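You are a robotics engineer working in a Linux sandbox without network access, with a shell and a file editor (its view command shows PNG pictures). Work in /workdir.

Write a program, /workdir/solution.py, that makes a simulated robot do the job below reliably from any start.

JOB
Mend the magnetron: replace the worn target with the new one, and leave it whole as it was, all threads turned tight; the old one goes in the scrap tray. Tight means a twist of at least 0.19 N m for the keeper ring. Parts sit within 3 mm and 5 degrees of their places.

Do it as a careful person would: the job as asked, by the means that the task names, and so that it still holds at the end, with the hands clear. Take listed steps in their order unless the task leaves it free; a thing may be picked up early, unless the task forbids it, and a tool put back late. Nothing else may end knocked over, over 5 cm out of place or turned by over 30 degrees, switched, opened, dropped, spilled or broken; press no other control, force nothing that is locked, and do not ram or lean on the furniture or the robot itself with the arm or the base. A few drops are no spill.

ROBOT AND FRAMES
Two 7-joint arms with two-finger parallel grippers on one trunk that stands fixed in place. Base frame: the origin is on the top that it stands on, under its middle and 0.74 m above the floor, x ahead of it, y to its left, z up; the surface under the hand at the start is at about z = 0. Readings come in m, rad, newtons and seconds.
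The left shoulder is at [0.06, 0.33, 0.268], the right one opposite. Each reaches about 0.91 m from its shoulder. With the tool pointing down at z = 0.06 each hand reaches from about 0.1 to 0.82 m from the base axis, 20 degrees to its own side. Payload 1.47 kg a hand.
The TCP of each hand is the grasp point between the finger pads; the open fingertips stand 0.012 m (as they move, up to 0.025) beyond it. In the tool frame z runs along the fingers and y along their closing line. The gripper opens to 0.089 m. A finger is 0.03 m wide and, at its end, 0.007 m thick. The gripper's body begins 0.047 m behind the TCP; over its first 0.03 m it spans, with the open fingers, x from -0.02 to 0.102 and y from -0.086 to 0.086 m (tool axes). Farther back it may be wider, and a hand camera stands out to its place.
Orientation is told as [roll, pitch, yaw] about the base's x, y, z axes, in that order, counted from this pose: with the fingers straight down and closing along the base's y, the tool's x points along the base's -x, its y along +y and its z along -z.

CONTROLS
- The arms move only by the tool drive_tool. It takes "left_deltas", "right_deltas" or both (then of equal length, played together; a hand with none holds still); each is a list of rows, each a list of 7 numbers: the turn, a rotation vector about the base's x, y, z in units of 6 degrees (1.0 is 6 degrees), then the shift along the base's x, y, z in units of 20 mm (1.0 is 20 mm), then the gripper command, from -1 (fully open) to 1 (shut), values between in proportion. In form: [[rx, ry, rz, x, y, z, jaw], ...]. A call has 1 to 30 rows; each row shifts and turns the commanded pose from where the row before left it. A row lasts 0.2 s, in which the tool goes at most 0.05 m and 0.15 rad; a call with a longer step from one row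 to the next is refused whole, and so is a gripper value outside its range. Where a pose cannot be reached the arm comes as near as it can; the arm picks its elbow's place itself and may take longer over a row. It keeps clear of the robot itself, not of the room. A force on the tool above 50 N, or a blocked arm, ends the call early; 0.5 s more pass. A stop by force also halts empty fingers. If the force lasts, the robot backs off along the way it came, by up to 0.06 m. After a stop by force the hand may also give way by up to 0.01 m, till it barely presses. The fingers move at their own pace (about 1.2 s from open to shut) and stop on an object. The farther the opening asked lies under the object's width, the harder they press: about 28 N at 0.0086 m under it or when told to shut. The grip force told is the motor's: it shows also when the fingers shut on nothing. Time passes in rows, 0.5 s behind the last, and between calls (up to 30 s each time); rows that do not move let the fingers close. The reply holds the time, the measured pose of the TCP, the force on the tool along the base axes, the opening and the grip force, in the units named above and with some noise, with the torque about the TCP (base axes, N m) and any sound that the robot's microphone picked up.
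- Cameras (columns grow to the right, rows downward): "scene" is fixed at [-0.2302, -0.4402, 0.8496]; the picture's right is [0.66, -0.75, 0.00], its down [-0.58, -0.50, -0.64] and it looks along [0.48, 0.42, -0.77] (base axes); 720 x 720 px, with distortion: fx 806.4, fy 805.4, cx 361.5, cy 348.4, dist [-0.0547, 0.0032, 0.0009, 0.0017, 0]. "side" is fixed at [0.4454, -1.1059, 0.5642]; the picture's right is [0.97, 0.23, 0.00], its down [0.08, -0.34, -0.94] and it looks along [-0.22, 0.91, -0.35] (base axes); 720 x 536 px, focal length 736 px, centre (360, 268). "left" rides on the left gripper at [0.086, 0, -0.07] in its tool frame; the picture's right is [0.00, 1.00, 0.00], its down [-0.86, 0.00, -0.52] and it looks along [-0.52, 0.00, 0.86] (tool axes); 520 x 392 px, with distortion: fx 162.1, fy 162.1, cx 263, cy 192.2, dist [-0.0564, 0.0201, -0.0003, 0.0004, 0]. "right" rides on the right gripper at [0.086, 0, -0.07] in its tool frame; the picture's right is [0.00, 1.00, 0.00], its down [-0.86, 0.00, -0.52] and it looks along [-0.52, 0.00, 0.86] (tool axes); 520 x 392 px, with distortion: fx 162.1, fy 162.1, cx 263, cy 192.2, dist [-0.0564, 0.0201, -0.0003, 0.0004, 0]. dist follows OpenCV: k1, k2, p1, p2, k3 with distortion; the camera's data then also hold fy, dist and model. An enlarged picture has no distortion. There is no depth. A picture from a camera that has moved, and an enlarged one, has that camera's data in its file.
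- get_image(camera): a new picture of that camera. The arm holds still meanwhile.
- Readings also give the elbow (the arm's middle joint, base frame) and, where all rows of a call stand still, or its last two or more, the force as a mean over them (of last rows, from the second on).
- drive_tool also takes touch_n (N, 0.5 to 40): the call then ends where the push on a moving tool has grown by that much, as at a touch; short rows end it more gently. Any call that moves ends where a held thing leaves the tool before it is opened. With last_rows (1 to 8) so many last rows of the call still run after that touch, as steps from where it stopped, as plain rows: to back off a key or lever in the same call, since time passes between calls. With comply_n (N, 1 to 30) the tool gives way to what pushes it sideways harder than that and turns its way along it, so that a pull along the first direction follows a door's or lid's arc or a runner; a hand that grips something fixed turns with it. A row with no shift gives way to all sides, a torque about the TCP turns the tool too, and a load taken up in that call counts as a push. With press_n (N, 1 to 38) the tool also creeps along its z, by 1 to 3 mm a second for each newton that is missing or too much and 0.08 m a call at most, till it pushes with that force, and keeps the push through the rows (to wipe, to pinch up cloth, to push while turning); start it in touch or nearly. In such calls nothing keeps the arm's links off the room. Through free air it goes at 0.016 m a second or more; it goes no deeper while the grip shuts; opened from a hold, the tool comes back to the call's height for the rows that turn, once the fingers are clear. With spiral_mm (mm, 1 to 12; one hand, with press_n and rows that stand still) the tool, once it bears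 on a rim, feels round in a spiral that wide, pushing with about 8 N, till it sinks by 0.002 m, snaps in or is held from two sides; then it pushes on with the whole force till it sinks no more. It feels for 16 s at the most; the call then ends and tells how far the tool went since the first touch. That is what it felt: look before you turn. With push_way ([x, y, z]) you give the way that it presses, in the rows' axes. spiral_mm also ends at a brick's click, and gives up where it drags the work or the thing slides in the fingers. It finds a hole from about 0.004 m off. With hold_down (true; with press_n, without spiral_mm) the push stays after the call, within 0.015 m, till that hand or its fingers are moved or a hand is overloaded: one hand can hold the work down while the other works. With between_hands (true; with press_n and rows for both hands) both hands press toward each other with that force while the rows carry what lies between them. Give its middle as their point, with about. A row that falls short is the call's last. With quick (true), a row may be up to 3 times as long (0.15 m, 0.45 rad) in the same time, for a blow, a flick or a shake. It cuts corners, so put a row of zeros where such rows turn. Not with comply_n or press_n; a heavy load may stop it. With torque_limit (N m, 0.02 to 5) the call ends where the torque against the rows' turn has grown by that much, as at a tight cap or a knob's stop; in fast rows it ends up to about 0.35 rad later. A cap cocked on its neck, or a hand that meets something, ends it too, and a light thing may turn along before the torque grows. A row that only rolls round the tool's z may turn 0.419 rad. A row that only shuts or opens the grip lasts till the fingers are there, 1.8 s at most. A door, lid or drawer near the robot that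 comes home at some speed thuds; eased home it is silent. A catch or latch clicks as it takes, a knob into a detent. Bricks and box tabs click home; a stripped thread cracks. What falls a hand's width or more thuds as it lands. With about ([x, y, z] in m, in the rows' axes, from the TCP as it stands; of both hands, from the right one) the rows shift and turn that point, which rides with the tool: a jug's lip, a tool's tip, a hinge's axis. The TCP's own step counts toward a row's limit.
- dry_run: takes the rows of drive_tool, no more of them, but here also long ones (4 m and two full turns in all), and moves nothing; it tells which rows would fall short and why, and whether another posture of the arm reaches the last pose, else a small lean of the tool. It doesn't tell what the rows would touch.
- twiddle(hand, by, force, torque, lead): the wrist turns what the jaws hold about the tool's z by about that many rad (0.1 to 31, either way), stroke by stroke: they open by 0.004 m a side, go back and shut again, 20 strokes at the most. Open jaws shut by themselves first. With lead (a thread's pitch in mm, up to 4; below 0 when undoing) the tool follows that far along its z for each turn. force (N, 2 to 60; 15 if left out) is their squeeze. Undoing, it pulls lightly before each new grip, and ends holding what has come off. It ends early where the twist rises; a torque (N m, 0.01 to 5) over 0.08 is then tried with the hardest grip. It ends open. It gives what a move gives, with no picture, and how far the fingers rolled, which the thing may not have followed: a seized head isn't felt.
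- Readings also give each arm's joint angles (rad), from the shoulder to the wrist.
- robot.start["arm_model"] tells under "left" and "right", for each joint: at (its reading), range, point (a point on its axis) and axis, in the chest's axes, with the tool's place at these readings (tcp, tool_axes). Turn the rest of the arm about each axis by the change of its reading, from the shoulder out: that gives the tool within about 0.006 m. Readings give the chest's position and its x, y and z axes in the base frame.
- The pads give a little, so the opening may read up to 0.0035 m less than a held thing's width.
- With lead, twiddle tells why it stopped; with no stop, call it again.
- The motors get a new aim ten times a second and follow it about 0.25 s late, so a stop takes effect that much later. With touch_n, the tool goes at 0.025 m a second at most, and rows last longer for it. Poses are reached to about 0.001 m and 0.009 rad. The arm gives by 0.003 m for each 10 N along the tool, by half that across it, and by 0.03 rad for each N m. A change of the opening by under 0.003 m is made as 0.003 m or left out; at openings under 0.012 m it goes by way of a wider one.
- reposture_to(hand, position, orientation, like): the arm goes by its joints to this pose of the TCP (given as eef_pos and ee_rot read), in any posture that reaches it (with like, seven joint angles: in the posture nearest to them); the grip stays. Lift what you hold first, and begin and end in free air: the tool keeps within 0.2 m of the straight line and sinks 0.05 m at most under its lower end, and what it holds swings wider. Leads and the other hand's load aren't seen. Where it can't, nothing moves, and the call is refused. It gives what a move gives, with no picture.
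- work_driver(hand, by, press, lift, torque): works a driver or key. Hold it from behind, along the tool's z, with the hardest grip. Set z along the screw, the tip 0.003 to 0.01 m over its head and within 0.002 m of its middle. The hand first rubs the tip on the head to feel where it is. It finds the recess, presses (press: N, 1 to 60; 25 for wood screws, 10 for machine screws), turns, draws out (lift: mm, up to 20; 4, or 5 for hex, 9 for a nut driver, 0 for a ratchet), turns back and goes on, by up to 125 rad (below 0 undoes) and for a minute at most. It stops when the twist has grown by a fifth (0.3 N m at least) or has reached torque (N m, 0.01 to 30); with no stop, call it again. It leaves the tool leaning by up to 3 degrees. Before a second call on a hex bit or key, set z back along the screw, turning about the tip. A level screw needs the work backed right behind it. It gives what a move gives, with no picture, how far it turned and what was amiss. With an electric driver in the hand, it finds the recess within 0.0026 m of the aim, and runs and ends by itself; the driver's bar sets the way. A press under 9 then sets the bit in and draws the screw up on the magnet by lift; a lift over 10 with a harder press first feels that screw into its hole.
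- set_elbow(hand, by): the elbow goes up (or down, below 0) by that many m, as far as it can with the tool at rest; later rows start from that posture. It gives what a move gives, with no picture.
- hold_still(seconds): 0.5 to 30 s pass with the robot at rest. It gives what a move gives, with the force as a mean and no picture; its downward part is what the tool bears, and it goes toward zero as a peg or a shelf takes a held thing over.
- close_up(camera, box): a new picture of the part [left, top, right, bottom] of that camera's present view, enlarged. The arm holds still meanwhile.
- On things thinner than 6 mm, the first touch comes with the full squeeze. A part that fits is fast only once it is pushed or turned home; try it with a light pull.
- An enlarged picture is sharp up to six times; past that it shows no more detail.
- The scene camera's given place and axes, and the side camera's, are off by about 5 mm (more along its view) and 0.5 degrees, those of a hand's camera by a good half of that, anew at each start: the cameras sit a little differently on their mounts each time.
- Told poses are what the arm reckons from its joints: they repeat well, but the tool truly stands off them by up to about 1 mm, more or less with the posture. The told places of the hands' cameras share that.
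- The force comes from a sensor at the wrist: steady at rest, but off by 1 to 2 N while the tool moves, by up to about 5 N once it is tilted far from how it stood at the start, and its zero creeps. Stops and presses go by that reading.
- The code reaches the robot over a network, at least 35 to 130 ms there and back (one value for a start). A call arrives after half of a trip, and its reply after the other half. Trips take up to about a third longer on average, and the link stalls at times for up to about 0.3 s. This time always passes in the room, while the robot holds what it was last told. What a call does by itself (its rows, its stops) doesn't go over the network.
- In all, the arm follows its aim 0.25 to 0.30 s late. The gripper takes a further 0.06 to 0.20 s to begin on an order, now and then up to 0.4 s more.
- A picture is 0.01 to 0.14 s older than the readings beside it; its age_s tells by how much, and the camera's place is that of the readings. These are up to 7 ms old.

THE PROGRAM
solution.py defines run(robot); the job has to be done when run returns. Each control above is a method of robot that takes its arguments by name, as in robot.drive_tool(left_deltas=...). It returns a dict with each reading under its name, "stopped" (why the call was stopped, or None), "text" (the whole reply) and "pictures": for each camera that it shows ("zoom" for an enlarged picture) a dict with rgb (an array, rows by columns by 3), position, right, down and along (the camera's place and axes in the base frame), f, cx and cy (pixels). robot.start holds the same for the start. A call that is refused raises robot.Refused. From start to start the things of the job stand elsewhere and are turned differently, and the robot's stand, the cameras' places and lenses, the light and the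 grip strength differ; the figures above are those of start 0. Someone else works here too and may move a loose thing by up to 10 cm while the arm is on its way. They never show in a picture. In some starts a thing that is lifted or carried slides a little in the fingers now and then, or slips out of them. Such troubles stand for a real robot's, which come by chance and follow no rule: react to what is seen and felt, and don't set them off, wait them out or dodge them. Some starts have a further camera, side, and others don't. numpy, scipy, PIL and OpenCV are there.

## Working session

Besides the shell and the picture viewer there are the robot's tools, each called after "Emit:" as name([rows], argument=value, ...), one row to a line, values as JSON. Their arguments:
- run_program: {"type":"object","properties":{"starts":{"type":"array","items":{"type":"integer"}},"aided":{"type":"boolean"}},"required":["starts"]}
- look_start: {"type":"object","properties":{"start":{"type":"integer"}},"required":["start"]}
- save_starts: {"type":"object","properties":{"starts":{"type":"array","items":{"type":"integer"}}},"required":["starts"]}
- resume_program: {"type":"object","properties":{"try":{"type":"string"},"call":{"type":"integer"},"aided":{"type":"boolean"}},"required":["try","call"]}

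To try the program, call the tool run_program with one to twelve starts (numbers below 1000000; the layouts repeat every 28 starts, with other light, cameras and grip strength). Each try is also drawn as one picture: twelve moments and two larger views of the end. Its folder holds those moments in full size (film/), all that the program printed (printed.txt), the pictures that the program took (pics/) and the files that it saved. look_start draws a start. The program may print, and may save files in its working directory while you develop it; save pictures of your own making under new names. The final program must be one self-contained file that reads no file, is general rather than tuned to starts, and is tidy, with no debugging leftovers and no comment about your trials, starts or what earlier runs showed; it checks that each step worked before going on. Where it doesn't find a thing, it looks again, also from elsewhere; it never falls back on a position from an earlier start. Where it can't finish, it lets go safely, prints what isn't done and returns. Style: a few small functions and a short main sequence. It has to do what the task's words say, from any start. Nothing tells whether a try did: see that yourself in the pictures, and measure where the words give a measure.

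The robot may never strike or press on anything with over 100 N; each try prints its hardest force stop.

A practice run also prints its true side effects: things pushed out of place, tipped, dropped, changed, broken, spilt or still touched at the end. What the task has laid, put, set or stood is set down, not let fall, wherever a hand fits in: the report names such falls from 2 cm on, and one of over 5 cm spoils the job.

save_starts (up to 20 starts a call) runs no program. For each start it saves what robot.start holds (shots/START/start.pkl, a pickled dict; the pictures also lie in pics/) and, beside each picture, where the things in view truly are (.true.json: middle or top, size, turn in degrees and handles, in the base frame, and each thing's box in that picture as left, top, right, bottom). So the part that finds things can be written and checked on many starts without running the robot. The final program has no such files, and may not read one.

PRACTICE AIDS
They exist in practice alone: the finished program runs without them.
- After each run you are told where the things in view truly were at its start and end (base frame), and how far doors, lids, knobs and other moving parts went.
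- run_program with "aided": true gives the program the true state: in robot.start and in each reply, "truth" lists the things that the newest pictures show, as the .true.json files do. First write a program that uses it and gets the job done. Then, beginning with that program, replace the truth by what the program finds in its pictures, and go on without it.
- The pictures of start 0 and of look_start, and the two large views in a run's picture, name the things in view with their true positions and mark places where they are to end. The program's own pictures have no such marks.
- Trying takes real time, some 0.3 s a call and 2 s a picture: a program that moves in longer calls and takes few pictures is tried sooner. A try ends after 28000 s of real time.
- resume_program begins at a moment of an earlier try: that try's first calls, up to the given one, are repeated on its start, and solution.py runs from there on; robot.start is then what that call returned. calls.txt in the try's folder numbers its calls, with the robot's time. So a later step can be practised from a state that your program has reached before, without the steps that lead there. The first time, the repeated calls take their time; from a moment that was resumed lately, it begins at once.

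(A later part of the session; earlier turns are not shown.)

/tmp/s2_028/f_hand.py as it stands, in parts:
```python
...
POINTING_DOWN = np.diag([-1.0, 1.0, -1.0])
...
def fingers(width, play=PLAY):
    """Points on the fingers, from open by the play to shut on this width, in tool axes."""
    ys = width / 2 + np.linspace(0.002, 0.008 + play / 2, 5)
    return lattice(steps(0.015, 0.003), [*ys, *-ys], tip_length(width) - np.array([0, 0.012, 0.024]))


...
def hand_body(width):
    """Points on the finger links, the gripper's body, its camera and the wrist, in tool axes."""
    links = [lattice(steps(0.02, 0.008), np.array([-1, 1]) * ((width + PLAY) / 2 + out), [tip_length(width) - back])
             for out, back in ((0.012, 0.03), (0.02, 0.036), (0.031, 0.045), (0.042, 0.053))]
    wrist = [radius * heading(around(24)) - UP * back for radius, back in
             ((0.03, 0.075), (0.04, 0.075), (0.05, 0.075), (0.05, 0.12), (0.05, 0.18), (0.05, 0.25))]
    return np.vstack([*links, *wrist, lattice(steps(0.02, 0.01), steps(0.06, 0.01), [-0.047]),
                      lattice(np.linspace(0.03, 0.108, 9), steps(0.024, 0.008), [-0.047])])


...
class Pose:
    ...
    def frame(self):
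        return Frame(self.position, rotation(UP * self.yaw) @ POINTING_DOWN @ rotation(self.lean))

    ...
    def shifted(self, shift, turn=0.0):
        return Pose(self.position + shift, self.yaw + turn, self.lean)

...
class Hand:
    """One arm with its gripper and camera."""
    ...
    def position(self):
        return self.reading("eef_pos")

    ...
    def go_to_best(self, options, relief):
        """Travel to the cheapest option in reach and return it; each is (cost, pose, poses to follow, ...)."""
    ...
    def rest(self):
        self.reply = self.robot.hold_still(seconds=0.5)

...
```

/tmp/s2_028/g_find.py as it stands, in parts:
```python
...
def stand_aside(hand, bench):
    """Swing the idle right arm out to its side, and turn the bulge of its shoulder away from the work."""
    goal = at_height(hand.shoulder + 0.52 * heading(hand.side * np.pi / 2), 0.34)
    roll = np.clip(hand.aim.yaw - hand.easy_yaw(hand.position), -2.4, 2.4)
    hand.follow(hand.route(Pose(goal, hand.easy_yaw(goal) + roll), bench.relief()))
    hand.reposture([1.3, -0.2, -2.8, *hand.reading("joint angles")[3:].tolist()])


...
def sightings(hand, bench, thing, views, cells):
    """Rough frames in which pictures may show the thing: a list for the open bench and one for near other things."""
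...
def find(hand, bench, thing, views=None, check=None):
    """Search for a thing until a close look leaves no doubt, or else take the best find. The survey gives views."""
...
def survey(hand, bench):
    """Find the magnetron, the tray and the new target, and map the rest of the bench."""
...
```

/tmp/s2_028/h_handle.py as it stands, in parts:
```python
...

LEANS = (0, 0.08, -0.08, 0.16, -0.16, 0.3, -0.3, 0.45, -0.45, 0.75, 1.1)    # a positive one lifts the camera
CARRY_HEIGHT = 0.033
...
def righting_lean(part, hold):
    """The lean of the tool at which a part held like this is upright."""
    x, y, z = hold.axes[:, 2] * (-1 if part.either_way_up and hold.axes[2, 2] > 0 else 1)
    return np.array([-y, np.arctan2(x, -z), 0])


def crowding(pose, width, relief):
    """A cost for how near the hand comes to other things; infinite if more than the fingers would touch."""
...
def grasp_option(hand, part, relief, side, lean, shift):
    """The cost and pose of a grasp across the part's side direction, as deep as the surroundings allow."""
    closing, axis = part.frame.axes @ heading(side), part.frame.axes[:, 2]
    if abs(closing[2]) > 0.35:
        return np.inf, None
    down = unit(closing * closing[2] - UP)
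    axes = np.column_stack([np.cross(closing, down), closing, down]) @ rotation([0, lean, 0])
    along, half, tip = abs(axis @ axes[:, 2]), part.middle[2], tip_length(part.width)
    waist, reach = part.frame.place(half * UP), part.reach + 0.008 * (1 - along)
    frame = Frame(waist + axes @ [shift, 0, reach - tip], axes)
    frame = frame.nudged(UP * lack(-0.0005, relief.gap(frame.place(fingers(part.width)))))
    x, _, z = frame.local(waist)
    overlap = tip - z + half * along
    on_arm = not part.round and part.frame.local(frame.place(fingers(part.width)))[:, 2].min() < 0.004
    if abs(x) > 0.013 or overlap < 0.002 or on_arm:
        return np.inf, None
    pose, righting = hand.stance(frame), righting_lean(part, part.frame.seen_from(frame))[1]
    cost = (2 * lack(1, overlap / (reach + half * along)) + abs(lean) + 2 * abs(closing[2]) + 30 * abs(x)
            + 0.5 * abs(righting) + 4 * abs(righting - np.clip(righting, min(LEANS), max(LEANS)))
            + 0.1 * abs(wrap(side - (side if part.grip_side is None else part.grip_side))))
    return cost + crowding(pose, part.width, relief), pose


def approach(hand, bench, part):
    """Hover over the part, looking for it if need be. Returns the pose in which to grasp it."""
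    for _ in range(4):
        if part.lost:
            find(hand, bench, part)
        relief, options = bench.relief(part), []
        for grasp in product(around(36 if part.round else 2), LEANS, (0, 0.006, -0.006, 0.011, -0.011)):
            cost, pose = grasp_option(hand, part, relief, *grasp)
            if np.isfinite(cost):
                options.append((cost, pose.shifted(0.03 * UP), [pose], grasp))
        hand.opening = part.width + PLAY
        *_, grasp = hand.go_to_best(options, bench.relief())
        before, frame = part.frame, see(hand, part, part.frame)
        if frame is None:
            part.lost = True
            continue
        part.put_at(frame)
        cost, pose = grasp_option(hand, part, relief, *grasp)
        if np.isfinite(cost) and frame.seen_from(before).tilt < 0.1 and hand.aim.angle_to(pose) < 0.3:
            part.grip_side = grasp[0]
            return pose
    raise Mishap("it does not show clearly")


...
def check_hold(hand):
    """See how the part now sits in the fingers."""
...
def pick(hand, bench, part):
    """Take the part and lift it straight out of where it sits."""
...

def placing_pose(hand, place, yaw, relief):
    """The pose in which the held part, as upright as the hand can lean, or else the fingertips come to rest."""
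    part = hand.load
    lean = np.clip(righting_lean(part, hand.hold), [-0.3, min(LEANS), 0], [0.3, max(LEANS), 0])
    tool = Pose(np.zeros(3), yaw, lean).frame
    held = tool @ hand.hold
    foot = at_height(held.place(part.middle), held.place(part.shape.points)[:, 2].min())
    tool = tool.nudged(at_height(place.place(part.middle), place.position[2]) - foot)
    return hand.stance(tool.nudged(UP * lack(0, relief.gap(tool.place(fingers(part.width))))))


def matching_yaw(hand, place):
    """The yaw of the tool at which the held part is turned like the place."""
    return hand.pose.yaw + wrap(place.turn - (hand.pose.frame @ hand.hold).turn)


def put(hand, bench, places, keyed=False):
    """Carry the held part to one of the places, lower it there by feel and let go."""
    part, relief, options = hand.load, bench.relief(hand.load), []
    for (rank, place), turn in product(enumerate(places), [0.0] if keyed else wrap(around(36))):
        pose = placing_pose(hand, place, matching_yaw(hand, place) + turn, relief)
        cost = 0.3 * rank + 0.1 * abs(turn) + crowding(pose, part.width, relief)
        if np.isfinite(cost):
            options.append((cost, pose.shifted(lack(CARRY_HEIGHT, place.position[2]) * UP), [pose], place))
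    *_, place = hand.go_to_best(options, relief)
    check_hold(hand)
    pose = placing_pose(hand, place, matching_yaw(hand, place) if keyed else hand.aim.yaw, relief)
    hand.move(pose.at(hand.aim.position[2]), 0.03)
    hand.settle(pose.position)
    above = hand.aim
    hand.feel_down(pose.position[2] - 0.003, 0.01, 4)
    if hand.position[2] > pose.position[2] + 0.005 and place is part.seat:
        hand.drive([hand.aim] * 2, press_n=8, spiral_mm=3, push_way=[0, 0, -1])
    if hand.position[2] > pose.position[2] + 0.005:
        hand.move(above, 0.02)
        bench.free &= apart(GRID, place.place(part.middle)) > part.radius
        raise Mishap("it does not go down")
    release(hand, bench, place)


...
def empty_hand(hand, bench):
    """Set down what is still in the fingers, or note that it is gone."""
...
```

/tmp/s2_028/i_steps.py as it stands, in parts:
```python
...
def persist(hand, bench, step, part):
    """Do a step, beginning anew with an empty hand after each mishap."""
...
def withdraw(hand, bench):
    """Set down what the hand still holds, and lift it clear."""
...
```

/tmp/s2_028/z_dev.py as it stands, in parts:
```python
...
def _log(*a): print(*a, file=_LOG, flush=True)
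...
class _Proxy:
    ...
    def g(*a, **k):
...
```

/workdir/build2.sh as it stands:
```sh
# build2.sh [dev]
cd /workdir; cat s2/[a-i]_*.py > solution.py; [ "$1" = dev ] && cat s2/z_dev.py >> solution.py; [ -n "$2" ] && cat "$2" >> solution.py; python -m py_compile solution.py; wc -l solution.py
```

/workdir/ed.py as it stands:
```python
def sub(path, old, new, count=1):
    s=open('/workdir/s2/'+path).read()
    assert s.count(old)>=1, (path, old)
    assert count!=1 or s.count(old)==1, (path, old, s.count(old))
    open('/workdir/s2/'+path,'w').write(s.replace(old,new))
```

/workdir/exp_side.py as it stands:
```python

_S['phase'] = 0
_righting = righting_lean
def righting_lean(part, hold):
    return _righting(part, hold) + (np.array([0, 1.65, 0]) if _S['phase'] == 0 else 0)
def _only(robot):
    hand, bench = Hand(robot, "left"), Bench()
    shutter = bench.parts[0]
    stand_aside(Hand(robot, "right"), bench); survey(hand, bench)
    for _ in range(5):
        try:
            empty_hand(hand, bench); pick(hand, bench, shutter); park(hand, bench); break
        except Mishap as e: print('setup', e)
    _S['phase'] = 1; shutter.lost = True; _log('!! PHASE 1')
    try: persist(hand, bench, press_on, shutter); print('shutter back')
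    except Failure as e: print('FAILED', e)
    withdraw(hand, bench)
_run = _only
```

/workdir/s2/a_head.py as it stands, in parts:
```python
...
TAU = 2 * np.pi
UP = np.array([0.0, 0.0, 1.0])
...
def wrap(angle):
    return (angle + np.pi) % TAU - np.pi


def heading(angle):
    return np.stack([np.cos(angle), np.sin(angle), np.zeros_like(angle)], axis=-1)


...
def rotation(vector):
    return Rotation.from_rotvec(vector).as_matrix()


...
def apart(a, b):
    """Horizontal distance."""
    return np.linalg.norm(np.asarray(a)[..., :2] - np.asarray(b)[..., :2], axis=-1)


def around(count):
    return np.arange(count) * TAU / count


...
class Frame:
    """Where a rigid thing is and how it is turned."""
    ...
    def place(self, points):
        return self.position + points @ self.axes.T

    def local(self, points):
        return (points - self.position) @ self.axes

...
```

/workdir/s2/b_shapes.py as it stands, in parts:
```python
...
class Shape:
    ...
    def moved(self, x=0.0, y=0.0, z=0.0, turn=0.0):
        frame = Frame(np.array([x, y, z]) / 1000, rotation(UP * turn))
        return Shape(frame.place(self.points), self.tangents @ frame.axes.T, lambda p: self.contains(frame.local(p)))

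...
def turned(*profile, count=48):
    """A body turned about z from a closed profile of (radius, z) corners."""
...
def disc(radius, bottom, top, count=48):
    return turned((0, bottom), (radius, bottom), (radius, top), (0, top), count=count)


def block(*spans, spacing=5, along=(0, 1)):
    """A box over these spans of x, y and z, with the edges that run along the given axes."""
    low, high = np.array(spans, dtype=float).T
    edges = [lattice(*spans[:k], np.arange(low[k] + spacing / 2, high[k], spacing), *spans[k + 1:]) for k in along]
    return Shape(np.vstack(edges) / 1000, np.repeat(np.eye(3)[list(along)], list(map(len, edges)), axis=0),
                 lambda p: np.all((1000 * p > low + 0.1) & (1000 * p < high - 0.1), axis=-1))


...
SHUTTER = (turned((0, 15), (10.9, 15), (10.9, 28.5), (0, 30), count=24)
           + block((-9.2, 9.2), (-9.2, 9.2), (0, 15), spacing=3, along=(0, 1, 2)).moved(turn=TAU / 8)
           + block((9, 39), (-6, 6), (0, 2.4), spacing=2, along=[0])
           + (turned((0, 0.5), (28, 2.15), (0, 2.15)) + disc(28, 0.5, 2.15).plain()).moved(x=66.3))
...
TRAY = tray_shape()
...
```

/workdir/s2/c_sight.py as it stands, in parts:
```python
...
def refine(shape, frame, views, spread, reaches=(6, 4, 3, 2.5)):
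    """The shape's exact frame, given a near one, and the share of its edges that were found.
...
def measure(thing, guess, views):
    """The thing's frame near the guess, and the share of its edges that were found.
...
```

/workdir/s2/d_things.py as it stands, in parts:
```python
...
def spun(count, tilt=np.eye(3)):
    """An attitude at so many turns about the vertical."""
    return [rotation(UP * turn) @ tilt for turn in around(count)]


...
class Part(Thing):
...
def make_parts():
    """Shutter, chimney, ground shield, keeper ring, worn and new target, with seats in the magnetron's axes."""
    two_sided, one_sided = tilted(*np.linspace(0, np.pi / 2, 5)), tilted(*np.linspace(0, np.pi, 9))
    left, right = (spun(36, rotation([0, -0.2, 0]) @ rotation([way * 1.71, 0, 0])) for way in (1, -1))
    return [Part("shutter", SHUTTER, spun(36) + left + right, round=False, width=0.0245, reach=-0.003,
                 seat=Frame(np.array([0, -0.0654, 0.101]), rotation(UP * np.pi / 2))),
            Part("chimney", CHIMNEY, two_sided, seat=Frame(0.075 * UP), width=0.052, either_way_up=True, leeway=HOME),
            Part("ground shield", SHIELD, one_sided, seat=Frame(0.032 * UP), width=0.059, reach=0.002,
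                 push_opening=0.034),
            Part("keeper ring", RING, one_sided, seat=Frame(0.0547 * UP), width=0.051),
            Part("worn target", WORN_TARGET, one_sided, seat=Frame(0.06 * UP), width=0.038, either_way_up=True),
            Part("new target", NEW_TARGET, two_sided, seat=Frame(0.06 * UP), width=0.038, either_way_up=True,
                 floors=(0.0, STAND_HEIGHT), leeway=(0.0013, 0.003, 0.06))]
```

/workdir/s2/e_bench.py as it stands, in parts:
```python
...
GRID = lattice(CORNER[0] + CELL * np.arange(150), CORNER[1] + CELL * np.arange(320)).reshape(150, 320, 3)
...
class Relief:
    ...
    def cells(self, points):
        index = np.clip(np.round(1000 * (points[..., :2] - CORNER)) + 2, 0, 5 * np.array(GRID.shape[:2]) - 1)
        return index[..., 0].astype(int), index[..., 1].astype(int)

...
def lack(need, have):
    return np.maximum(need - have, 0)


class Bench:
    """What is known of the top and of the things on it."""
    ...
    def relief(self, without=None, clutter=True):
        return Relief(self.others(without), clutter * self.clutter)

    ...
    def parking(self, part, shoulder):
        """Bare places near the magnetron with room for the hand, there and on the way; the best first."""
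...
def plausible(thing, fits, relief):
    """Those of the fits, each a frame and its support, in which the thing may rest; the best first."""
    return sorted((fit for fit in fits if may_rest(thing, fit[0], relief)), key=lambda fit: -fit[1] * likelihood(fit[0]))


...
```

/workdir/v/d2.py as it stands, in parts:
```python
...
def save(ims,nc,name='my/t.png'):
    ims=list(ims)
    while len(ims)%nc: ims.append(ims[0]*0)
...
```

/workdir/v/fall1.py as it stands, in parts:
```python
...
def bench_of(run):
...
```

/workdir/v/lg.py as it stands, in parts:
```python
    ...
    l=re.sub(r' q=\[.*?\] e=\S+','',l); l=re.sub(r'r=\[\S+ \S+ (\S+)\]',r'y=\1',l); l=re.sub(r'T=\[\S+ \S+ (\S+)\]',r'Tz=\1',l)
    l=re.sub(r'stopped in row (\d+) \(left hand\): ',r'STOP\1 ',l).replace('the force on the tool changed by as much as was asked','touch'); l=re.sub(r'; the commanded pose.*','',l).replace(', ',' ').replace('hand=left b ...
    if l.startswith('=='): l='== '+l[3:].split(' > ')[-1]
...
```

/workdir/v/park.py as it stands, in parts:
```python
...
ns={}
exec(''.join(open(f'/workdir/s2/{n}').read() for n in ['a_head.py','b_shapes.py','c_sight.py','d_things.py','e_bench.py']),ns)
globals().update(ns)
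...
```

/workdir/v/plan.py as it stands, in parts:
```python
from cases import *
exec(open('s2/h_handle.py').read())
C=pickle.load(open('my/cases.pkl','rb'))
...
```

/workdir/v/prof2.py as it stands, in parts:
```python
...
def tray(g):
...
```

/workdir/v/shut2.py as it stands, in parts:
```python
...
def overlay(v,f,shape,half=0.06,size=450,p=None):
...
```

```bash
cd /workdir; sed -n '/PHASE 1/,$p' runs/029_start156/log.txt | grep -E "^(!! close|-> |chose)|touch_n|g=2[0-9]|stopped|== .*shove$" | grep -v "of 143 at" | sed -E 's/== .* > /== /; s/ mount.*//; s/ q=\[.*\] e=\S+//; s/ T=\[[^]]*\]//; s/stopped in row/STOP/' | cut -c1-165 | head -30; for r in 193 196; do sed -n '/PHASE 1/,$p' runs/029_start$r/log.txt | grep -E " pic |-> ex" | head -8 | cut -c1-70| tr '\n' ' '; echo; done
```

```text
-> examine [360.8 13.4 14.6] tilt 97.7 turn 76.9 s=0.89
chose cost 3.46 strain 0.02 of 25 at [0.3231 0.0112 0.0289] yaw 3.02 lean [0.25 1.08 0.  ] [3.142 1.1   0.   ]
   #85 174.8 drive 11 p=[0.3245, 0.012, 0.0377] r=[-0.426, 1.052, 2.77] F=[-1.6, 1.0, 1.1] w=0.0356 g=0.0 touch_n=4 STOP 11 (left hand): the force on the tool change
!! close_on Mishap the fingers did not get round it
chose cost 3.18 strain 0.02 of 23 at [0.3246 0.012  0.0289] yaw 3.03 lean [0.25 1.08 0.  ] [3.142 1.1   0.   ]
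   #95 185.9 drive 11 p=[0.3251, 0.0112, 0.0374] r=[-0.429, 1.054, 2.775] F=[-1.2, 1.4, 0.8] w=0.0356 g=0.0 touch_n=4 STOP 11 (left hand): the force on the tool chan
!! close_on Mishap the fingers did not get round it
-> examine [360.7 13.4 14.7] tilt 97.6 turn 77.0 s=0.89
== shove
chose cost 0.05 strain 0.01 of 604 at [0.2925 0.0391 0.0253] yaw 1.83 lean [0. 0. 0.]
   #114 250.5 drive 2 p=[0.292, 0.0397, 0.0635] r=[0.0, -0.004, 1.834] F=[0.0, -0.4, 0.3] w=0.0 g=22.7  
   #115 253.1 drive 10 p=[0.2923, 0.0389, 0.0259] r=[0.0, -0.004, 1.834] F=[-0.1, -0.3, 0.2] w=0.0 g=22.1 touch_n=4 
   #116 253.9 drive 1 p=[0.2923, 0.0392, 0.0266] r=[0.0, -0.004, 1.834] F=[0.1, -0.2, -0.1] w=0.0 g=23.1  
   #117 257.5 drive 15 p=[0.3498, 0.0547, 0.0262] r=[0.0, -0.005, 1.834] F=[0.1, -0.3, 0.4] w=0.0 g=22.6 touch_n=8 
   #118 258.3 drive 1 p=[0.3476, 0.0534, 0.0266] r=[0.0, -0.004, 1.832] F=[-0.1, -0.4, 0.6] w=0.0 g=22.7  
   #119 261.0 drive 10 p=[0.3474, 0.0536, 0.0864] r=[0.0, -0.002, 1.832] F=[-0.1, -0.2, 0.2] w=0.0 g=22.8  
-> examine [366.0 15.0 12.7] tilt 90.1 turn 77.2 s=0.86
chose cost 2.23 strain 0.01 of 32 at [0.3304 0.0107 0.0298] yaw 3.01 lean [ 0.28  1.08 -0.  ] [3.142 1.1   0.006]
   #142 324.7 drive 11 p=[0.3323, 0.0124, 0.0345] r=[-0.475, 1.049, 2.73] F=[-1.6, 1.0, 0.5] w=0.0352 g=0.2 touch_n=4 STOP 11 (left hand): the force on the tool chan
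!! close_on Mishap the fingers did not get round it
chose cost 2.22 strain 0.01 of 32 at [0.3318 0.0117 0.03  ] yaw 3.01 lean [ 0.28  1.08 -0.  ] [3.142 1.1   0.006]
   #156 346.0 drive 11 p=[0.3323, 0.0117, 0.0337] r=[-0.466, 1.047, 2.74] F=[-1.5, 1.0, -0.2] w=0.0352 g=0.1 touch_n=4 STOP 11 (left hand): the force on the tool cha
!! close_on Mishap the fingers did not get round it
chose cost 2.22 strain 0.01 of 32 at [0.332  0.0117 0.0302] yaw 3.01 lean [0.28 1.08 0.  ] [3.142 1.1   0.006]
   #169 366.0 drive 11 p=[0.3318, 0.0124, 0.0335] r=[-0.471, 1.045, 2.731] F=[-1.7, 0.9, 0.1] w=0.0352 g=0.1 touch_n=4 STOP 11 (left hand): the force on the tool cha
   #170 367.6 drive 2 p=[0.3321, 0.0113, 0.0335] r=[-0.47, 1.046, 2.733] F=[-2.0, 0.8, -0.1] w=0.022 g=28.2  
   #171 370.1 drive 9 p=[0.3313, 0.0116, 0.0653] r=[-0.478, 1.049, 2.724] F=[-1.5, 0.8, -1.2] w=0.022 g=27.9  
   #173 371.5 hold_  p=[0.3314, 0.0114, 0.0653] r=[-0.478, 1.051, 2.725] F=[-1.6, 0.9, -0.9] w=0.022 g=27.6 seconds=0.5 
   #174 372.6 hold_  p=[0.3314, 0.0114, 0.0653] r=[-0.478, 1.051, 2.725] F=[-1.5, 0.9, -1.1] w=0.022 g=27.8 seconds=0.5 
   #176 376.7 drive 14 p=[0.3634, 0.0113, 0.0697] r=[0.007, -0.454, 3.002] F=[0.4, -0.2, 0.1] w=0.022 g=28.0  
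   #65 pic 15    #68 pic 16    #71 pic 17    #74 pic 18    #77 pic 19 -> examine [222.1 -111.8 5.6] tilt 10.4 turn -67.6 s=0.34 mount [-1.6     #81 pic 20    #85 pic 21 
   #65 pic 15    #68 pic 16    #71 pic 17    #74 pic 18    #78 pic 19 -> examine [239.0 -192.7 27.6] tilt 16.0 turn -67.3 s=0.41 mount [-0.3    #81 pic 20    #84 pic 21 
```

```bash
cd /workdir; cat > v/gap.py <<'E'
from fall1 import *
B=bench_of('029_start156'); R=B.relief(B.parts[0])
for p,r in (([0.3245, 0.012, 0.0377],[-0.426, 1.052, 2.77]),([0.3323, 0.0124, 0.0345],[-0.475, 1.049, 2.73]),([0.3318, 0.0124, 0.0335],[-0.471, 1.045, 2.731])):
    f=Frame(np.array(p),Rotation.from_euler('xyz',r).as_matrix()@POINTING_DOWN)
    for name,pts in (('body',hand_body(0.0245)),('fingers',fingers(0.0245))):
        P=f.place(pts); g=P[:,2]-R.tight[R.cells(P)]; k=np.argmin(g); print(name,round(1000*g[k],1),np.round(1000*pts[k]),np.round(1000*P[k]))
    T=f.local(B.tray.frame.place(TRAY.skin)); rad=np.hypot(T[:,0],T[:,1]); k=np.argmin(rad+1*(T[:,2]>-0.05)); print('tray nearest',np.round(1000*T[k],1),round(1000*rad[k],1))
E
python v/gap.py; ls runs/029_start156/film
```

```text
body 16.5 [-20.  30.  -5.] [311. -14.  17.]
fingers 8.2 [-15.  26.  25.] [340.  -8.   8.]
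tray nearest [-53.   10.5 -85.2] 54.1
body 12.6 [-20.  30.  -5.] [319. -13.  13.]
fingers 4.6 [-15.  26.  25.] [348.  -7.   5.]
tray nearest [-52.8  10.8 -94.2] 53.9
body 11.7 [-20.  30.  -5.] [318. -13.  12.]
fingers 3.5 [-15.  26.  25.] [347.  -7.   4.]
tray nearest [-52.1  11.  -94. ] 53.2
00_0s.png
01_19s.png
02_42s.png
03_71s.png
04_87s.png
05_108s.png
06_154s.png
07_186s.png
08_245s.png
09_337s.png
10_399s.png
11_459s.png
```

```bash
cd /workdir; python - <<'E'
from ed import sub
sub('f_hand.py','''    wrist = [radius * heading(around(24)) - UP * back for radius, back in
             ((0.03, 0.075), (0.04, 0.075), (0.05, 0.075), (0.05, 0.12), (0.05, 0.18), (0.05, 0.25))]
''','''    rings = [(0.03, 0.075), (0.043, 0.075), *product([0.056], np.geomspace(0.075, 0.25, 16))]
    wrist = [radius * heading(around(24)) - UP * back for radius, back in rings]
''')
sub('d_things.py','''    left, right = (spun(36, rotation([0, -0.2, 0]) @ rotation([way * 1.71, 0, 0])) for way in (1, -1))
    return [Part("shutter", SHUTTER, spun(36) + left + right, round=False,''','''    rests = [axes for roll_pitch in ((0, 0), (1.71, -0.2), (-1.71, -0.2), (np.pi, 0.315))
             for axes in spun(36, Rotation.from_euler("xy", roll_pitch).as_matrix())]
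    return [Part("shutter", SHUTTER, rests, round=False,''')
sub('h_handle.py','LEANS = (0, 0.08, -0.08, 0.16, -0.16, 0.3, -0.3, 0.45, -0.45, 0.75, 1.1)    # a positive one lifts the camera',
 'LEANS = (0, 0.08, -0.08, 0.16, -0.16, 0.3, -0.3, 0.45, -0.45, -0.6, 0.75, 1.1)      # a positive one lifts the camera')
sub('h_handle.py','''    on_arm = not part.round and part.frame.local(frame.place(fingers(part.width)))[:, 2].min() < 0.004
''','''    _, across, up = part.frame.local(frame.place(fingers(part.width))).T
    on_arm = not part.round and np.any((abs(across) < 0.009) & (up < 0.004))
''')
sub('h_handle.py','''        for grasp in product(around(36 if part.round else 2), LEANS, (0, 0.006, -0.006, 0.011, -0.011)):
''','''        sides = around(36) if part.round else around(2) + TAU / 4 * (part.frame.tilt > 2.4)
        for grasp in product(sides, LEANS, (0, 0.006, -0.006, 0.011, -0.011)):
''')
sub('h_handle.py','''def placing_pose(hand, place, yaw, relief):
    """The pose in which the held part, as upright as the hand can lean, or else the fingertips come to rest."""
    part = hand.load
    lean = np.clip(righting_lean(part, hand.hold), [-0.3, min(LEANS), 0], [0.3, max(LEANS), 0])
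''','''def placing_pose(hand, place, yaw, most, relief):
    """The pose in which the held part, as upright as a lean of at most this gets it, or the fingertips come to rest."""
    part = hand.load
    lean = np.clip(righting_lean(part, hand.hold), [-0.3, -0.45 * most, 0], [0.3, most, 0])
''')
sub('h_handle.py','''    for (rank, place), turn in product(enumerate(places), [0.0] if keyed else wrap(around(36))):
        pose = placing_pose(hand, place, matching_yaw(hand, place) + turn, relief)
        cost = 0.3 * rank + 0.1 * abs(turn) + crowding(pose, part.width, relief)
        if np.isfinite(cost):
            options.append((cost, pose.shifted(lack(CARRY_HEIGHT, place.position[2]) * UP), [pose], place))
    *_, place = hand.go_to_best(options, relief)
    check_hold(hand)
    pose = placing_pose(hand, place, matching_yaw(hand, place) if keyed else hand.aim.yaw, relief)
''','''    for (rank, place), turn, most in product(enumerate(places), wrap(around(1 if keyed else 36)), (1.4, 1.1, 0.8)):
        pose = placing_pose(hand, place, matching_yaw(hand, place) + turn, most, relief)
        slant = np.linalg.norm(righting_lean(part, hand.hold) - pose.lean)
        cost = 0.3 * rank + 0.1 * abs(turn) + 3 * slant + crowding(pose, part.width, relief)
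        if np.isfinite(cost):
            options.append((cost, pose.shifted(lack(CARRY_HEIGHT, place.position[2]) * UP), [pose], place, most))
    *_, place, most = hand.go_to_best(options, relief)
    check_hold(hand)
    pose = placing_pose(hand, place, matching_yaw(hand, place) if keyed else hand.aim.yaw, most, relief)
''')
E
cat > v/shut5.py <<'E'
from shut2 import *
class H: shoulder=np.array([0.06,0.33,0])
blade2=disc(28,0.3,2.15).moved(x=66.3)
alt=(turned((0, 15), (10.9, 15), (10.9, 28.5), (0, 30), count=24)+ block((-9.2, 9.2), (-9.2, 9.2), (0, 15), spacing=3, along=(0, 1, 2)).moved(turn=TAU / 8)
           + block((9, 39), (-6, 6), (0, 2.4), spacing=2, along=[0]) + blade2)
def go(a):
  run,p=a; ims=[]
  for shape in (SHUTTER,alt):
    B=bench_of(run); sh=B.parts[0]; sh.lost=True; sh.shape=shape
    point=np.array([*p,0.01]); views=V(run,15,16,17); relief=B.relief(sh,clutter=False); t0=time.time()
    spread = [0.003] * 3 + [0.15] * 2 + [0.1]
    fits = [refine(sh.shape, frame, views, spread, (8, 6, 4, 3)) for frames in sightings(H, B, sh, views, apart(GRID, point) < 0.16) for frame in frames[:100]]
    fits=plausible(sh,fits,relief)
    print(run,[(fm(f),round(s,2)) for f,s in fits[:2]],round(time.time()-t0))
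    views=V(run,18,19); f,s=measure(sh,fits[0][0],views); print('  close',fm(f),round(s,2),round(f.tilt,3))
    ims.append(overlay(views[0],f,shape,size=500))
  return ims
if __name__=='__main__':
    from multiprocessing import Pool
    with Pool(2) as p: save(sum(p.map(go,[('029_start193',(0.232,-0.15)),('029_start196',(0.252,-0.226))]),[]),2)
E
python v/shut5.py
```

```text
029_start193 [('[ 216.1 -119.3   30.8] ax [-0.11  0.31 -0.95]', np.float64(0.72)), ('[ 216.1 -119.2   30.7] ax [-0.1   0.31 -0.95]', np.float64(0.7))] 37
  close [ 216.1 -119.6   30.9] ax [-0.11  0.3  -0.95] 0.74 2.814
029_start193 [('[ 216.2 -119.2   30.4] ax [-0.1   0.3  -0.95]', np.float64(0.79)), ('[ 216.2 -119.2   30.2] ax [-0.1   0.3  -0.95]', np.float64(0.77))] 46
  close [ 216.  -119.3   30.7] ax [-0.1   0.29 -0.95] 0.79 2.824
029_start196 [('[ 240.2 -193.8   30.3] ax [-0.18  0.27 -0.95]', np.float64(0.77)), ('[ 240.1 -193.7   30.1] ax [-0.16  0.27 -0.95]', np.float64(0.69))] 38
  close [ 239.8 -193.7   30.9] ax [-0.17  0.27 -0.95] 0.77 2.817
029_start196 [('[ 240.1 -193.7   30. ] ax [-0.15  0.27 -0.95]', np.float64(0.79)), ('[ 240.1 -193.6   29.9] ax [-0.15  0.26 -0.95]', np.float64(0.77))] 46
  close [ 239.7 -193.6   30.7] ax [-0.16  0.26 -0.95] 0.82 2.828
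```

View /workdir/my/t.png

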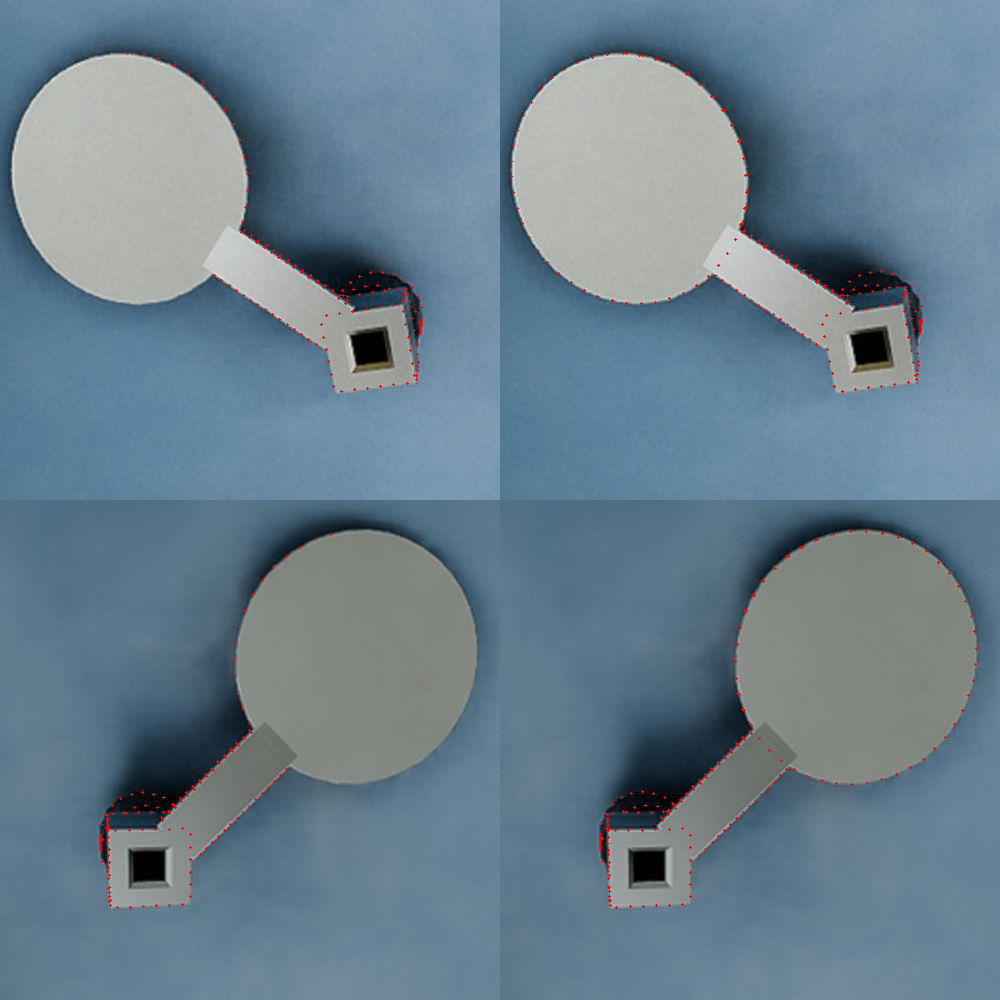

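```bash
cd /workdir; python - <<'E'
s=open('exp_side.py').read()
s=s.replace('np.array([0, 1.65, 0])',"np.array([0, _S['roll'], 0])").replace("    shutter = bench.parts[0]\n","    shutter = bench.parts[0]; _S['roll'] = [1.65, 2.2, 2.2][int(robot.start['pictures']['left']['rgb'][::7, ::7].sum()) % 3]\n")
open('exp_side.py','w').write(s)
E
sh build2.sh dev exp_side.py
```

```text
1537 solution.py
```

Emit:
run_program(starts=[188,193,196,156,201,147], aided=true)

```text
start 188: the program ran to its end; ended at 284 s after 151 calls; force stops 0; side effects: none; picture: runs/030_start188/film.png
truly, at the start (base frame, m): new target middle [0.112, 0.123, 0.029], turned -69.0 degrees; chimney middle [0.26, 0.23, 0.087], turned -90.0 degrees; ground shield middle [0.26, 0.23, 0.057], turned -90.0 degrees; shutter middle [0.26, 0.205, 0.116], turned -90.0 degrees; head scrap top [0.265, 0.43, 0.004], turned -90.0 degrees; leaflet middle [0.452, 0.245, 0.133], turned -89.0 degrees; scrap tray middle [0.265, 0.43, 0.013], turned -90.0 degrees; target stand middle [0.112, 0.123, 0.013], turned -69.0 degrees; glove box middle [0.565, 0.65, 0.035], turned -86.0 degrees
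truly, at the end (base frame, m): new target middle [0.112, 0.123, 0.029], turned -69.0 degrees; chimney middle [0.26, 0.23, 0.087], turned -90.0 degrees; ground shield middle [0.26, 0.23, 0.057], turned -90.0 degrees; shutter middle [0.26, 0.205, 0.116], turned -90.0 degrees; head scrap top [0.265, 0.43, 0.004], turned -90.0 degrees; leaflet middle [0.452, 0.245, 0.133], turned -89.0 degrees; target stand middle [0.112, 0.123, 0.013], turned -69.0 degrees; scrap tray middle [0.265, 0.43, 0.013], turned -90.0 degrees
shutter: it has to be set upright first
shutter back

start 193: the program ran to its end; ended at 365 s after 185 calls; force stops 0; side effects: none; picture: runs/030_start193/film.png
truly, at the start (base frame, m): new target middle [0.173, -0.001, 0.029], turned -100.0 degrees; chimney middle [0.26, 0.13, 0.087], turned -90.0 degrees; ground shield middle [0.26, 0.13, 0.057], turned -90.0 degrees; shutter middle [0.26, 0.105, 0.116], turned -90.0 degrees; head scrap top [0.265, 0.33, 0.004], turned -90.0 degrees; leaflet middle [0.5, -0.004, 0.133], turned -71.0 degrees; scrap tray middle [0.265, 0.33, 0.013], turned -90.0 degrees; target stand middle [0.173, -0.001, 0.013], turned -100.0 degrees
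truly, at the end (base frame, m): new target middle [0.173, -0.001, 0.029], turned -100.0 degrees; chimney middle [0.26, 0.13, 0.087], turned -90.0 degrees; ground shield middle [0.26, 0.13, 0.057], turned -90.0 degrees; shutter middle [0.26, 0.105, 0.116], turned -89.0 degrees; head scrap top [0.265, 0.33, 0.004], turned -90.0 degrees; target stand middle [0.173, -0.001, 0.013], turned -100.0 degrees; leaflet middle [0.5, -0.004, 0.133], turned -71.0 degrees; scrap tray middle [0.265, 0.33, 0.013], turned -90.0 degrees
shutter: it has to be set upright first
shutter: it slipped out of the fingers
shutter back

start 196: the program ran to its end; ended at 258 s after 138 calls; force stops 0; side effects: none; picture: runs/030_start196/film.png
truly, at the start (base frame, m): new target middle [0.067, -0.162, 0.029], turned -67.0 degrees; chimney middle [0.21, -0.02, 0.087], turned -90.0 degrees; ground shield middle [0.21, -0.02, 0.057], turned -90.0 degrees; shutter middle [0.21, -0.045, 0.116], turned -90.0 degrees; head scrap top [0.215, 0.18, 0.004], turned -90.0 degrees; leaflet middle [0.502, -0.114, 0.133], turned -93.0 degrees; scrap tray middle [0.215, 0.18, 0.013], turned -90.0 degrees; glove box middle [0.515, 0.4, 0.035], turned -86.0 degrees
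truly, at the end (base frame, m): new target middle [0.067, -0.162, 0.029], turned -67.0 degrees; chimney middle [0.21, -0.02, 0.087], turned -90.0 degrees; ground shield middle [0.21, -0.02, 0.057], turned -90.0 degrees; shutter middle [0.21, -0.045, 0.116], turned -90.0 degrees; head scrap top [0.215, 0.18, 0.004], turned -90.0 degrees; target stand middle [0.067, -0.162, 0.013], turned -67.0 degrees; scrap tray middle [0.215, 0.18, 0.013], turned -90.0 degrees; leaflet middle [0.502, -0.114, 0.133], turned -93.0 degrees
shutter: it has to be set upright first
shutter back

start 156: the program ran to its end; ended at 308 s after 171 calls; force stops 0; side effects: none; picture: runs/030_start156/film.png
truly, at the start (base frame, m): new target middle [0.206, -0.378, 0.029], turned -82.0 degrees; chimney middle [0.16, -0.17, 0.087], turned -90.0 degrees; ground shield middle [0.16, -0.17, 0.057], turned -90.0 degrees; shutter middle [0.16, -0.195, 0.116], turned -90.0 degrees; head scrap top [0.165, 0.03, 0.004], turned -90.0 degrees; leaflet middle [0.355, -0.364, 0.133], turned -90.0 degrees; wash bottle middle [0.467, -0.736, 0.115], turned 60.0 degrees; target stand middle [0.206, -0.378, 0.013], turned -82.0 degrees; scrap tray middle [0.165, 0.03, 0.013], turned -90.0 degrees
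truly, at the end (base frame, m): new target middle [0.206, -0.378, 0.029], turned -82.0 degrees; chimney middle [0.16, -0.17, 0.087], turned -90.0 degrees; ground shield middle [0.16, -0.17, 0.057], turned -90.0 degrees; shutter middle [0.16, -0.195, 0.116], turned -90.0 degrees; head scrap top [0.165, 0.03, 0.004], turned -90.0 degrees; leaflet middle [0.355, -0.364, 0.133], turned -90.0 degrees; target stand middle [0.206, -0.378, 0.013], turned -82.0 degrees; scrap tray middle [0.165, 0.03, 0.013], turned -90.0 degrees
shutter: it slipped out of the fingers
shutter back

start 201: the program ran to its end; ended at 266 s after 140 calls; force stops 0; side effects: none; picture: runs/030_start201/film.png
truly, at the start (base frame, m): new target middle [0.322, 0.069, 0.029], turned -124.0 degrees; chimney middle [0.26, 0.23, 0.087], turned -90.0 degrees; ground shield middle [0.26, 0.23, 0.057], turned -90.0 degrees; shutter middle [0.26, 0.205, 0.116], turned -90.0 degrees; head scrap top [0.265, 0.43, 0.004], turned -90.0 degrees; target stand middle [0.322, 0.069, 0.013], turned -124.0 degrees; leaflet middle [0.499, 0.254, 0.133], turned -84.0 degrees; scrap tray middle [0.265, 0.43, 0.013], turned -90.0 degrees; glove box middle [0.565, 0.65, 0.035], turned -86.0 degrees
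truly, at the end (base frame, m): new target middle [0.322, 0.069, 0.029], turned -124.0 degrees; chimney middle [0.26, 0.23, 0.087], turned -90.0 degrees; ground shield middle [0.26, 0.23, 0.057], turned -90.0 degrees; shutter middle [0.26, 0.204, 0.116], turned -91.0 degrees; head scrap top [0.265, 0.43, 0.004], turned -90.0 degrees; target stand middle [0.322, 0.069, 0.013], turned -124.0 degrees; leaflet middle [0.499, 0.254, 0.133], turned -84.0 degrees; scrap tray middle [0.265, 0.43, 0.013], turned -90.0 degrees
shutter: it has to be set upright first
shutter back

start 147: the program ran to its end; ended at 225 s after 124 calls; force stops 0; side effects: none; picture: runs/030_start147/film.png
truly, at the start (base frame, m): new target middle [0.242, -0.319, 0.029], turned -110.0 degrees; chimney middle [0.21, -0.12, 0.087], turned -90.0 degrees; ground shield middle [0.21, -0.12, 0.057], turned -90.0 degrees; shutter middle [0.21, -0.145, 0.116], turned -90.0 degrees; head scrap top [0.215, 0.08, 0.004], turned -90.0 degrees; leaflet middle [0.458, -0.358, 0.133], turned -70.0 degrees; target stand middle [0.242, -0.319, 0.013], turned -110.0 degrees; scrap tray middle [0.215, 0.08, 0.013], turned -90.0 degrees; wash bottle middle [0.517, -0.686, 0.115], turned 60.0 degrees
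truly, at the end (base frame, m): new target middle [0.242, -0.319, 0.029], turned -110.0 degrees; chimney middle [0.21, -0.12, 0.087], turned -90.0 degrees; ground shield middle [0.21, -0.12, 0.057], turned -90.0 degrees; shutter middle [0.21, -0.145, 0.116], turned -90.0 degrees; head scrap top [0.215, 0.08, 0.004], turned -90.0 degrees; target stand middle [0.242, -0.319, 0.013], turned -110.0 degrees; scrap tray middle [0.215, 0.08, 0.013], turned -90.0 degrees; leaflet middle [0.458, -0.358, 0.133], turned -70.0 degrees
shutter back
```

```bash
cd /workdir; for r in runs/030_*; do echo $r; sed -n '/PHASE 1/,$p' $r/log.txt | grep -E "^(!! (pick|put|fit)|-> |chose)|stopped.*left the tool|heard|== release|== .* release" | grep -v -E "of (143|21) at" | sed -E 's/== .* > /== /; s/ mount.*//; s/ q=\[.*\] e=\S+//; s/ T=\[[^]]*\]//; s/ F=\[[^]]*\]//; s/stopped in row/STOP/; s/ strain.* lean/ lean/' | cut -c1-130 | head -14; done
```

```text
runs/030_start147
-> examine [415.8 -33.6 -0.5] tilt 0.0 turn 68.4 s=0.83
chose cost 0.00 lean [0. 0. 0.] [3.142 0.    0.   ]
chose cost 0.00 lean [ 0. -0. -0.] 1.4
== release [209.4 -185.7 101.0] tilt 0.0 turn 89.7
   #116 215.0 drive 2 p=[0.2096, -0.187, 0.1554] r=[0.002, 0.002, 1.477] w=0.0 g=20.9  heard: snap
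runs/030_start156
-> examine [381.6 20.0 0.3] tilt 0.1 turn 103.4 s=0.86
chose cost 0.00 lean [ 0. -0. -0.] [3.142 0.    0.   ]
   #102 187.9 drive 19 p=[0.328, -0.0406, 0.1364] r=[0.003, 0.002, -2.965] w=0.0 g=22.5  STOP 6 (left hand): the held thing left t
!! put Mishap it slipped out of the fingers
!! fit Mishap it slipped out of the fingers
-> examine [373.7 -4.6 -0.2] tilt 0.0 turn 113.0 s=0.82
chose cost 0.00 lean [ 0.  0. -0.] [3.142 0.    0.   ]
chose cost 0.00 lean [ 0. -0. -0.] 1.4
== release [158.7 -235.0 101.0] tilt 0.0 turn 89.4
   #163 297.3 drive 2 p=[0.159, -0.2361, 0.1552] r=[0.0, 0.0, 1.658] w=0.0 g=21.8  heard: snap
runs/030_start188
-> examine [187.8 -41.5 11.4] tilt 90.7 turn 106.5 s=0.76
chose cost 2.14 lean [-0.29  1.08  0.  ] [0.    1.1   0.011]
!! fit Mishap it has to be set upright first
chose cost 0.00 lean [ 0.01 -0.48  0.  ] 1.4
== release [211.0 -39.1 0.0] tilt 0.0 turn 105.8
chose cost 0.01 lean [-0.  0. -0.] [0. 0. 0.]
chose cost 0.00 lean [-0.  0.  0.] 1.4
== release [260.1 164.6 101.0] tilt 0.0 turn 89.9
   #143 274.3 drive 2 p=[0.2604, 0.1636, 0.1556] r=[0.003, -0.004, -3.0] w=0.0 g=21.6  heard: snap
runs/030_start193
-> examine [265.8 -70.0 14.4] tilt 98.1 turn -54.6 s=0.82
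chose cost 2.10 lean [-0.25  1.08 -0.  ] [0.    1.1   0.006]
!! fit Mishap it has to be set upright first
chose cost 0.00 lean [ 0.  -0.6  0. ] 1.4
== release [216.5 -111.8 0.0] tilt 0.0 turn -54.7
chose cost 0.01 lean [-0.  0. -0.] [0. 0. 0.]
   #122 245.3 drive 28 p=[0.2312, -0.062, 0.0745] r=[0.009, 0.007, 2.684] w=0.0 g=20.0  STOP 9 (left hand): the held thing left th
!! put Mishap it slipped out of the fingers
!! fit Mishap it slipped out of the fingers
-> examine [231.4 -80.3 -0.6] tilt 0.0 turn -101.4 s=0.85
chose cost 0.00 lean [ 0.  0. -0.] [0. 0. 0.]
chose cost 0.00 lean [ 0.  0. -0.] 1.4
== release [260.7 65.4 101.0] tilt 0.0 turn 90.3
   #177 355.1 drive 2 p=[0.2605, 0.0649, 0.1553] r=[0.002, 0.0, 2.998] w=0.0 g=21.6  heard: snap
runs/030_start196
-> examine [187.6 -215.4 13.9] tilt 98.1 turn -63.3 s=0.78
chose cost 2.17 lean [ 0.25  1.08 -0.  ] [3.142 1.1   0.006]
!! fit Mishap it has to be set upright first
chose cost 0.31 lean [-0.   -0.61  0.  ] 1.4
== release [206.6 -203.8 0.0] tilt 0.0 turn -63.1
chose cost 0.01 lean [ 0. -0. -0.] [3.142 0.    0.   ]
chose cost 0.00 lean [-0.  0. -0.] 1.4
== release [210.3 -85.4 101.0] tilt 0.0 turn 90.3
   #130 248.4 drive 2 p=[0.2102, -0.0866, 0.1553] r=[0.0, 0.0, 1.253] w=0.0 g=22.0  heard: snap
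runs/030_start201
-> examine [210.8 -26.8 13.3] tilt 98.0 turn 97.1 s=0.83
chose cost 2.19 lean [ 0.25  1.08 -0.  ] [3.142 1.1   0.006]
!! fit Mishap it has to be set upright first
chose cost 0.00 lean [ 0.01 -0.54 -0.  ] 1.4
== release [189.9 -30.3 0.0] tilt 0.0 turn 96.9
chose cost 0.01 lean [0. 0. 0.] [3.142 0.    0.   ]
chose cost 0.00 lean [ 0. -0. -0.] 1.4
== release [260.9 164.6 101.0] tilt 0.0 turn 90.1
   #131 255.6 drive 2 p=[0.2613, 0.1638, 0.1557] r=[0.0, 0.0, 1.887] w=0.0 g=21.8  heard: snap
```

```bash
cd /workdir; cat > exp_inv.py <<'E'

_S['phase'] = 0
_righting = righting_lean
def righting_lean(part, hold):
    r = _righting(part, hold)
    if _S['phase'] == 0: r[1] = r[1] + 1.7 if part.frame.tilt < 0.5 else wrap(r[1] + np.pi)
    return r
def _only(robot):
    hand, bench = Hand(robot, "left"), Bench()
    shutter = bench.parts[0]
    stand_aside(Hand(robot, "right"), bench); survey(hand, bench)
    for _ in range(5):
        try:
            empty_hand(hand, bench); pick(hand, bench, shutter); keep = shutter.frame
            put(hand, bench, bench.parking(shutter, hand.shoulder)); find(hand, bench, shutter)
            if shutter.frame.tilt > 2.4: break
        except Mishap as e: print('setup', e)
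    print('tilt', round(shutter.frame.tilt, 2))
    _S['phase'] = 1; _log('!! PHASE 1')
    try: persist(hand, bench, press_on, shutter); print('shutter back')
    except Failure as e: print('FAILED', e)
    withdraw(hand, bench)
_run = _only
E
sh build2.sh dev exp_inv.py
```

```text
1542 solution.py
```

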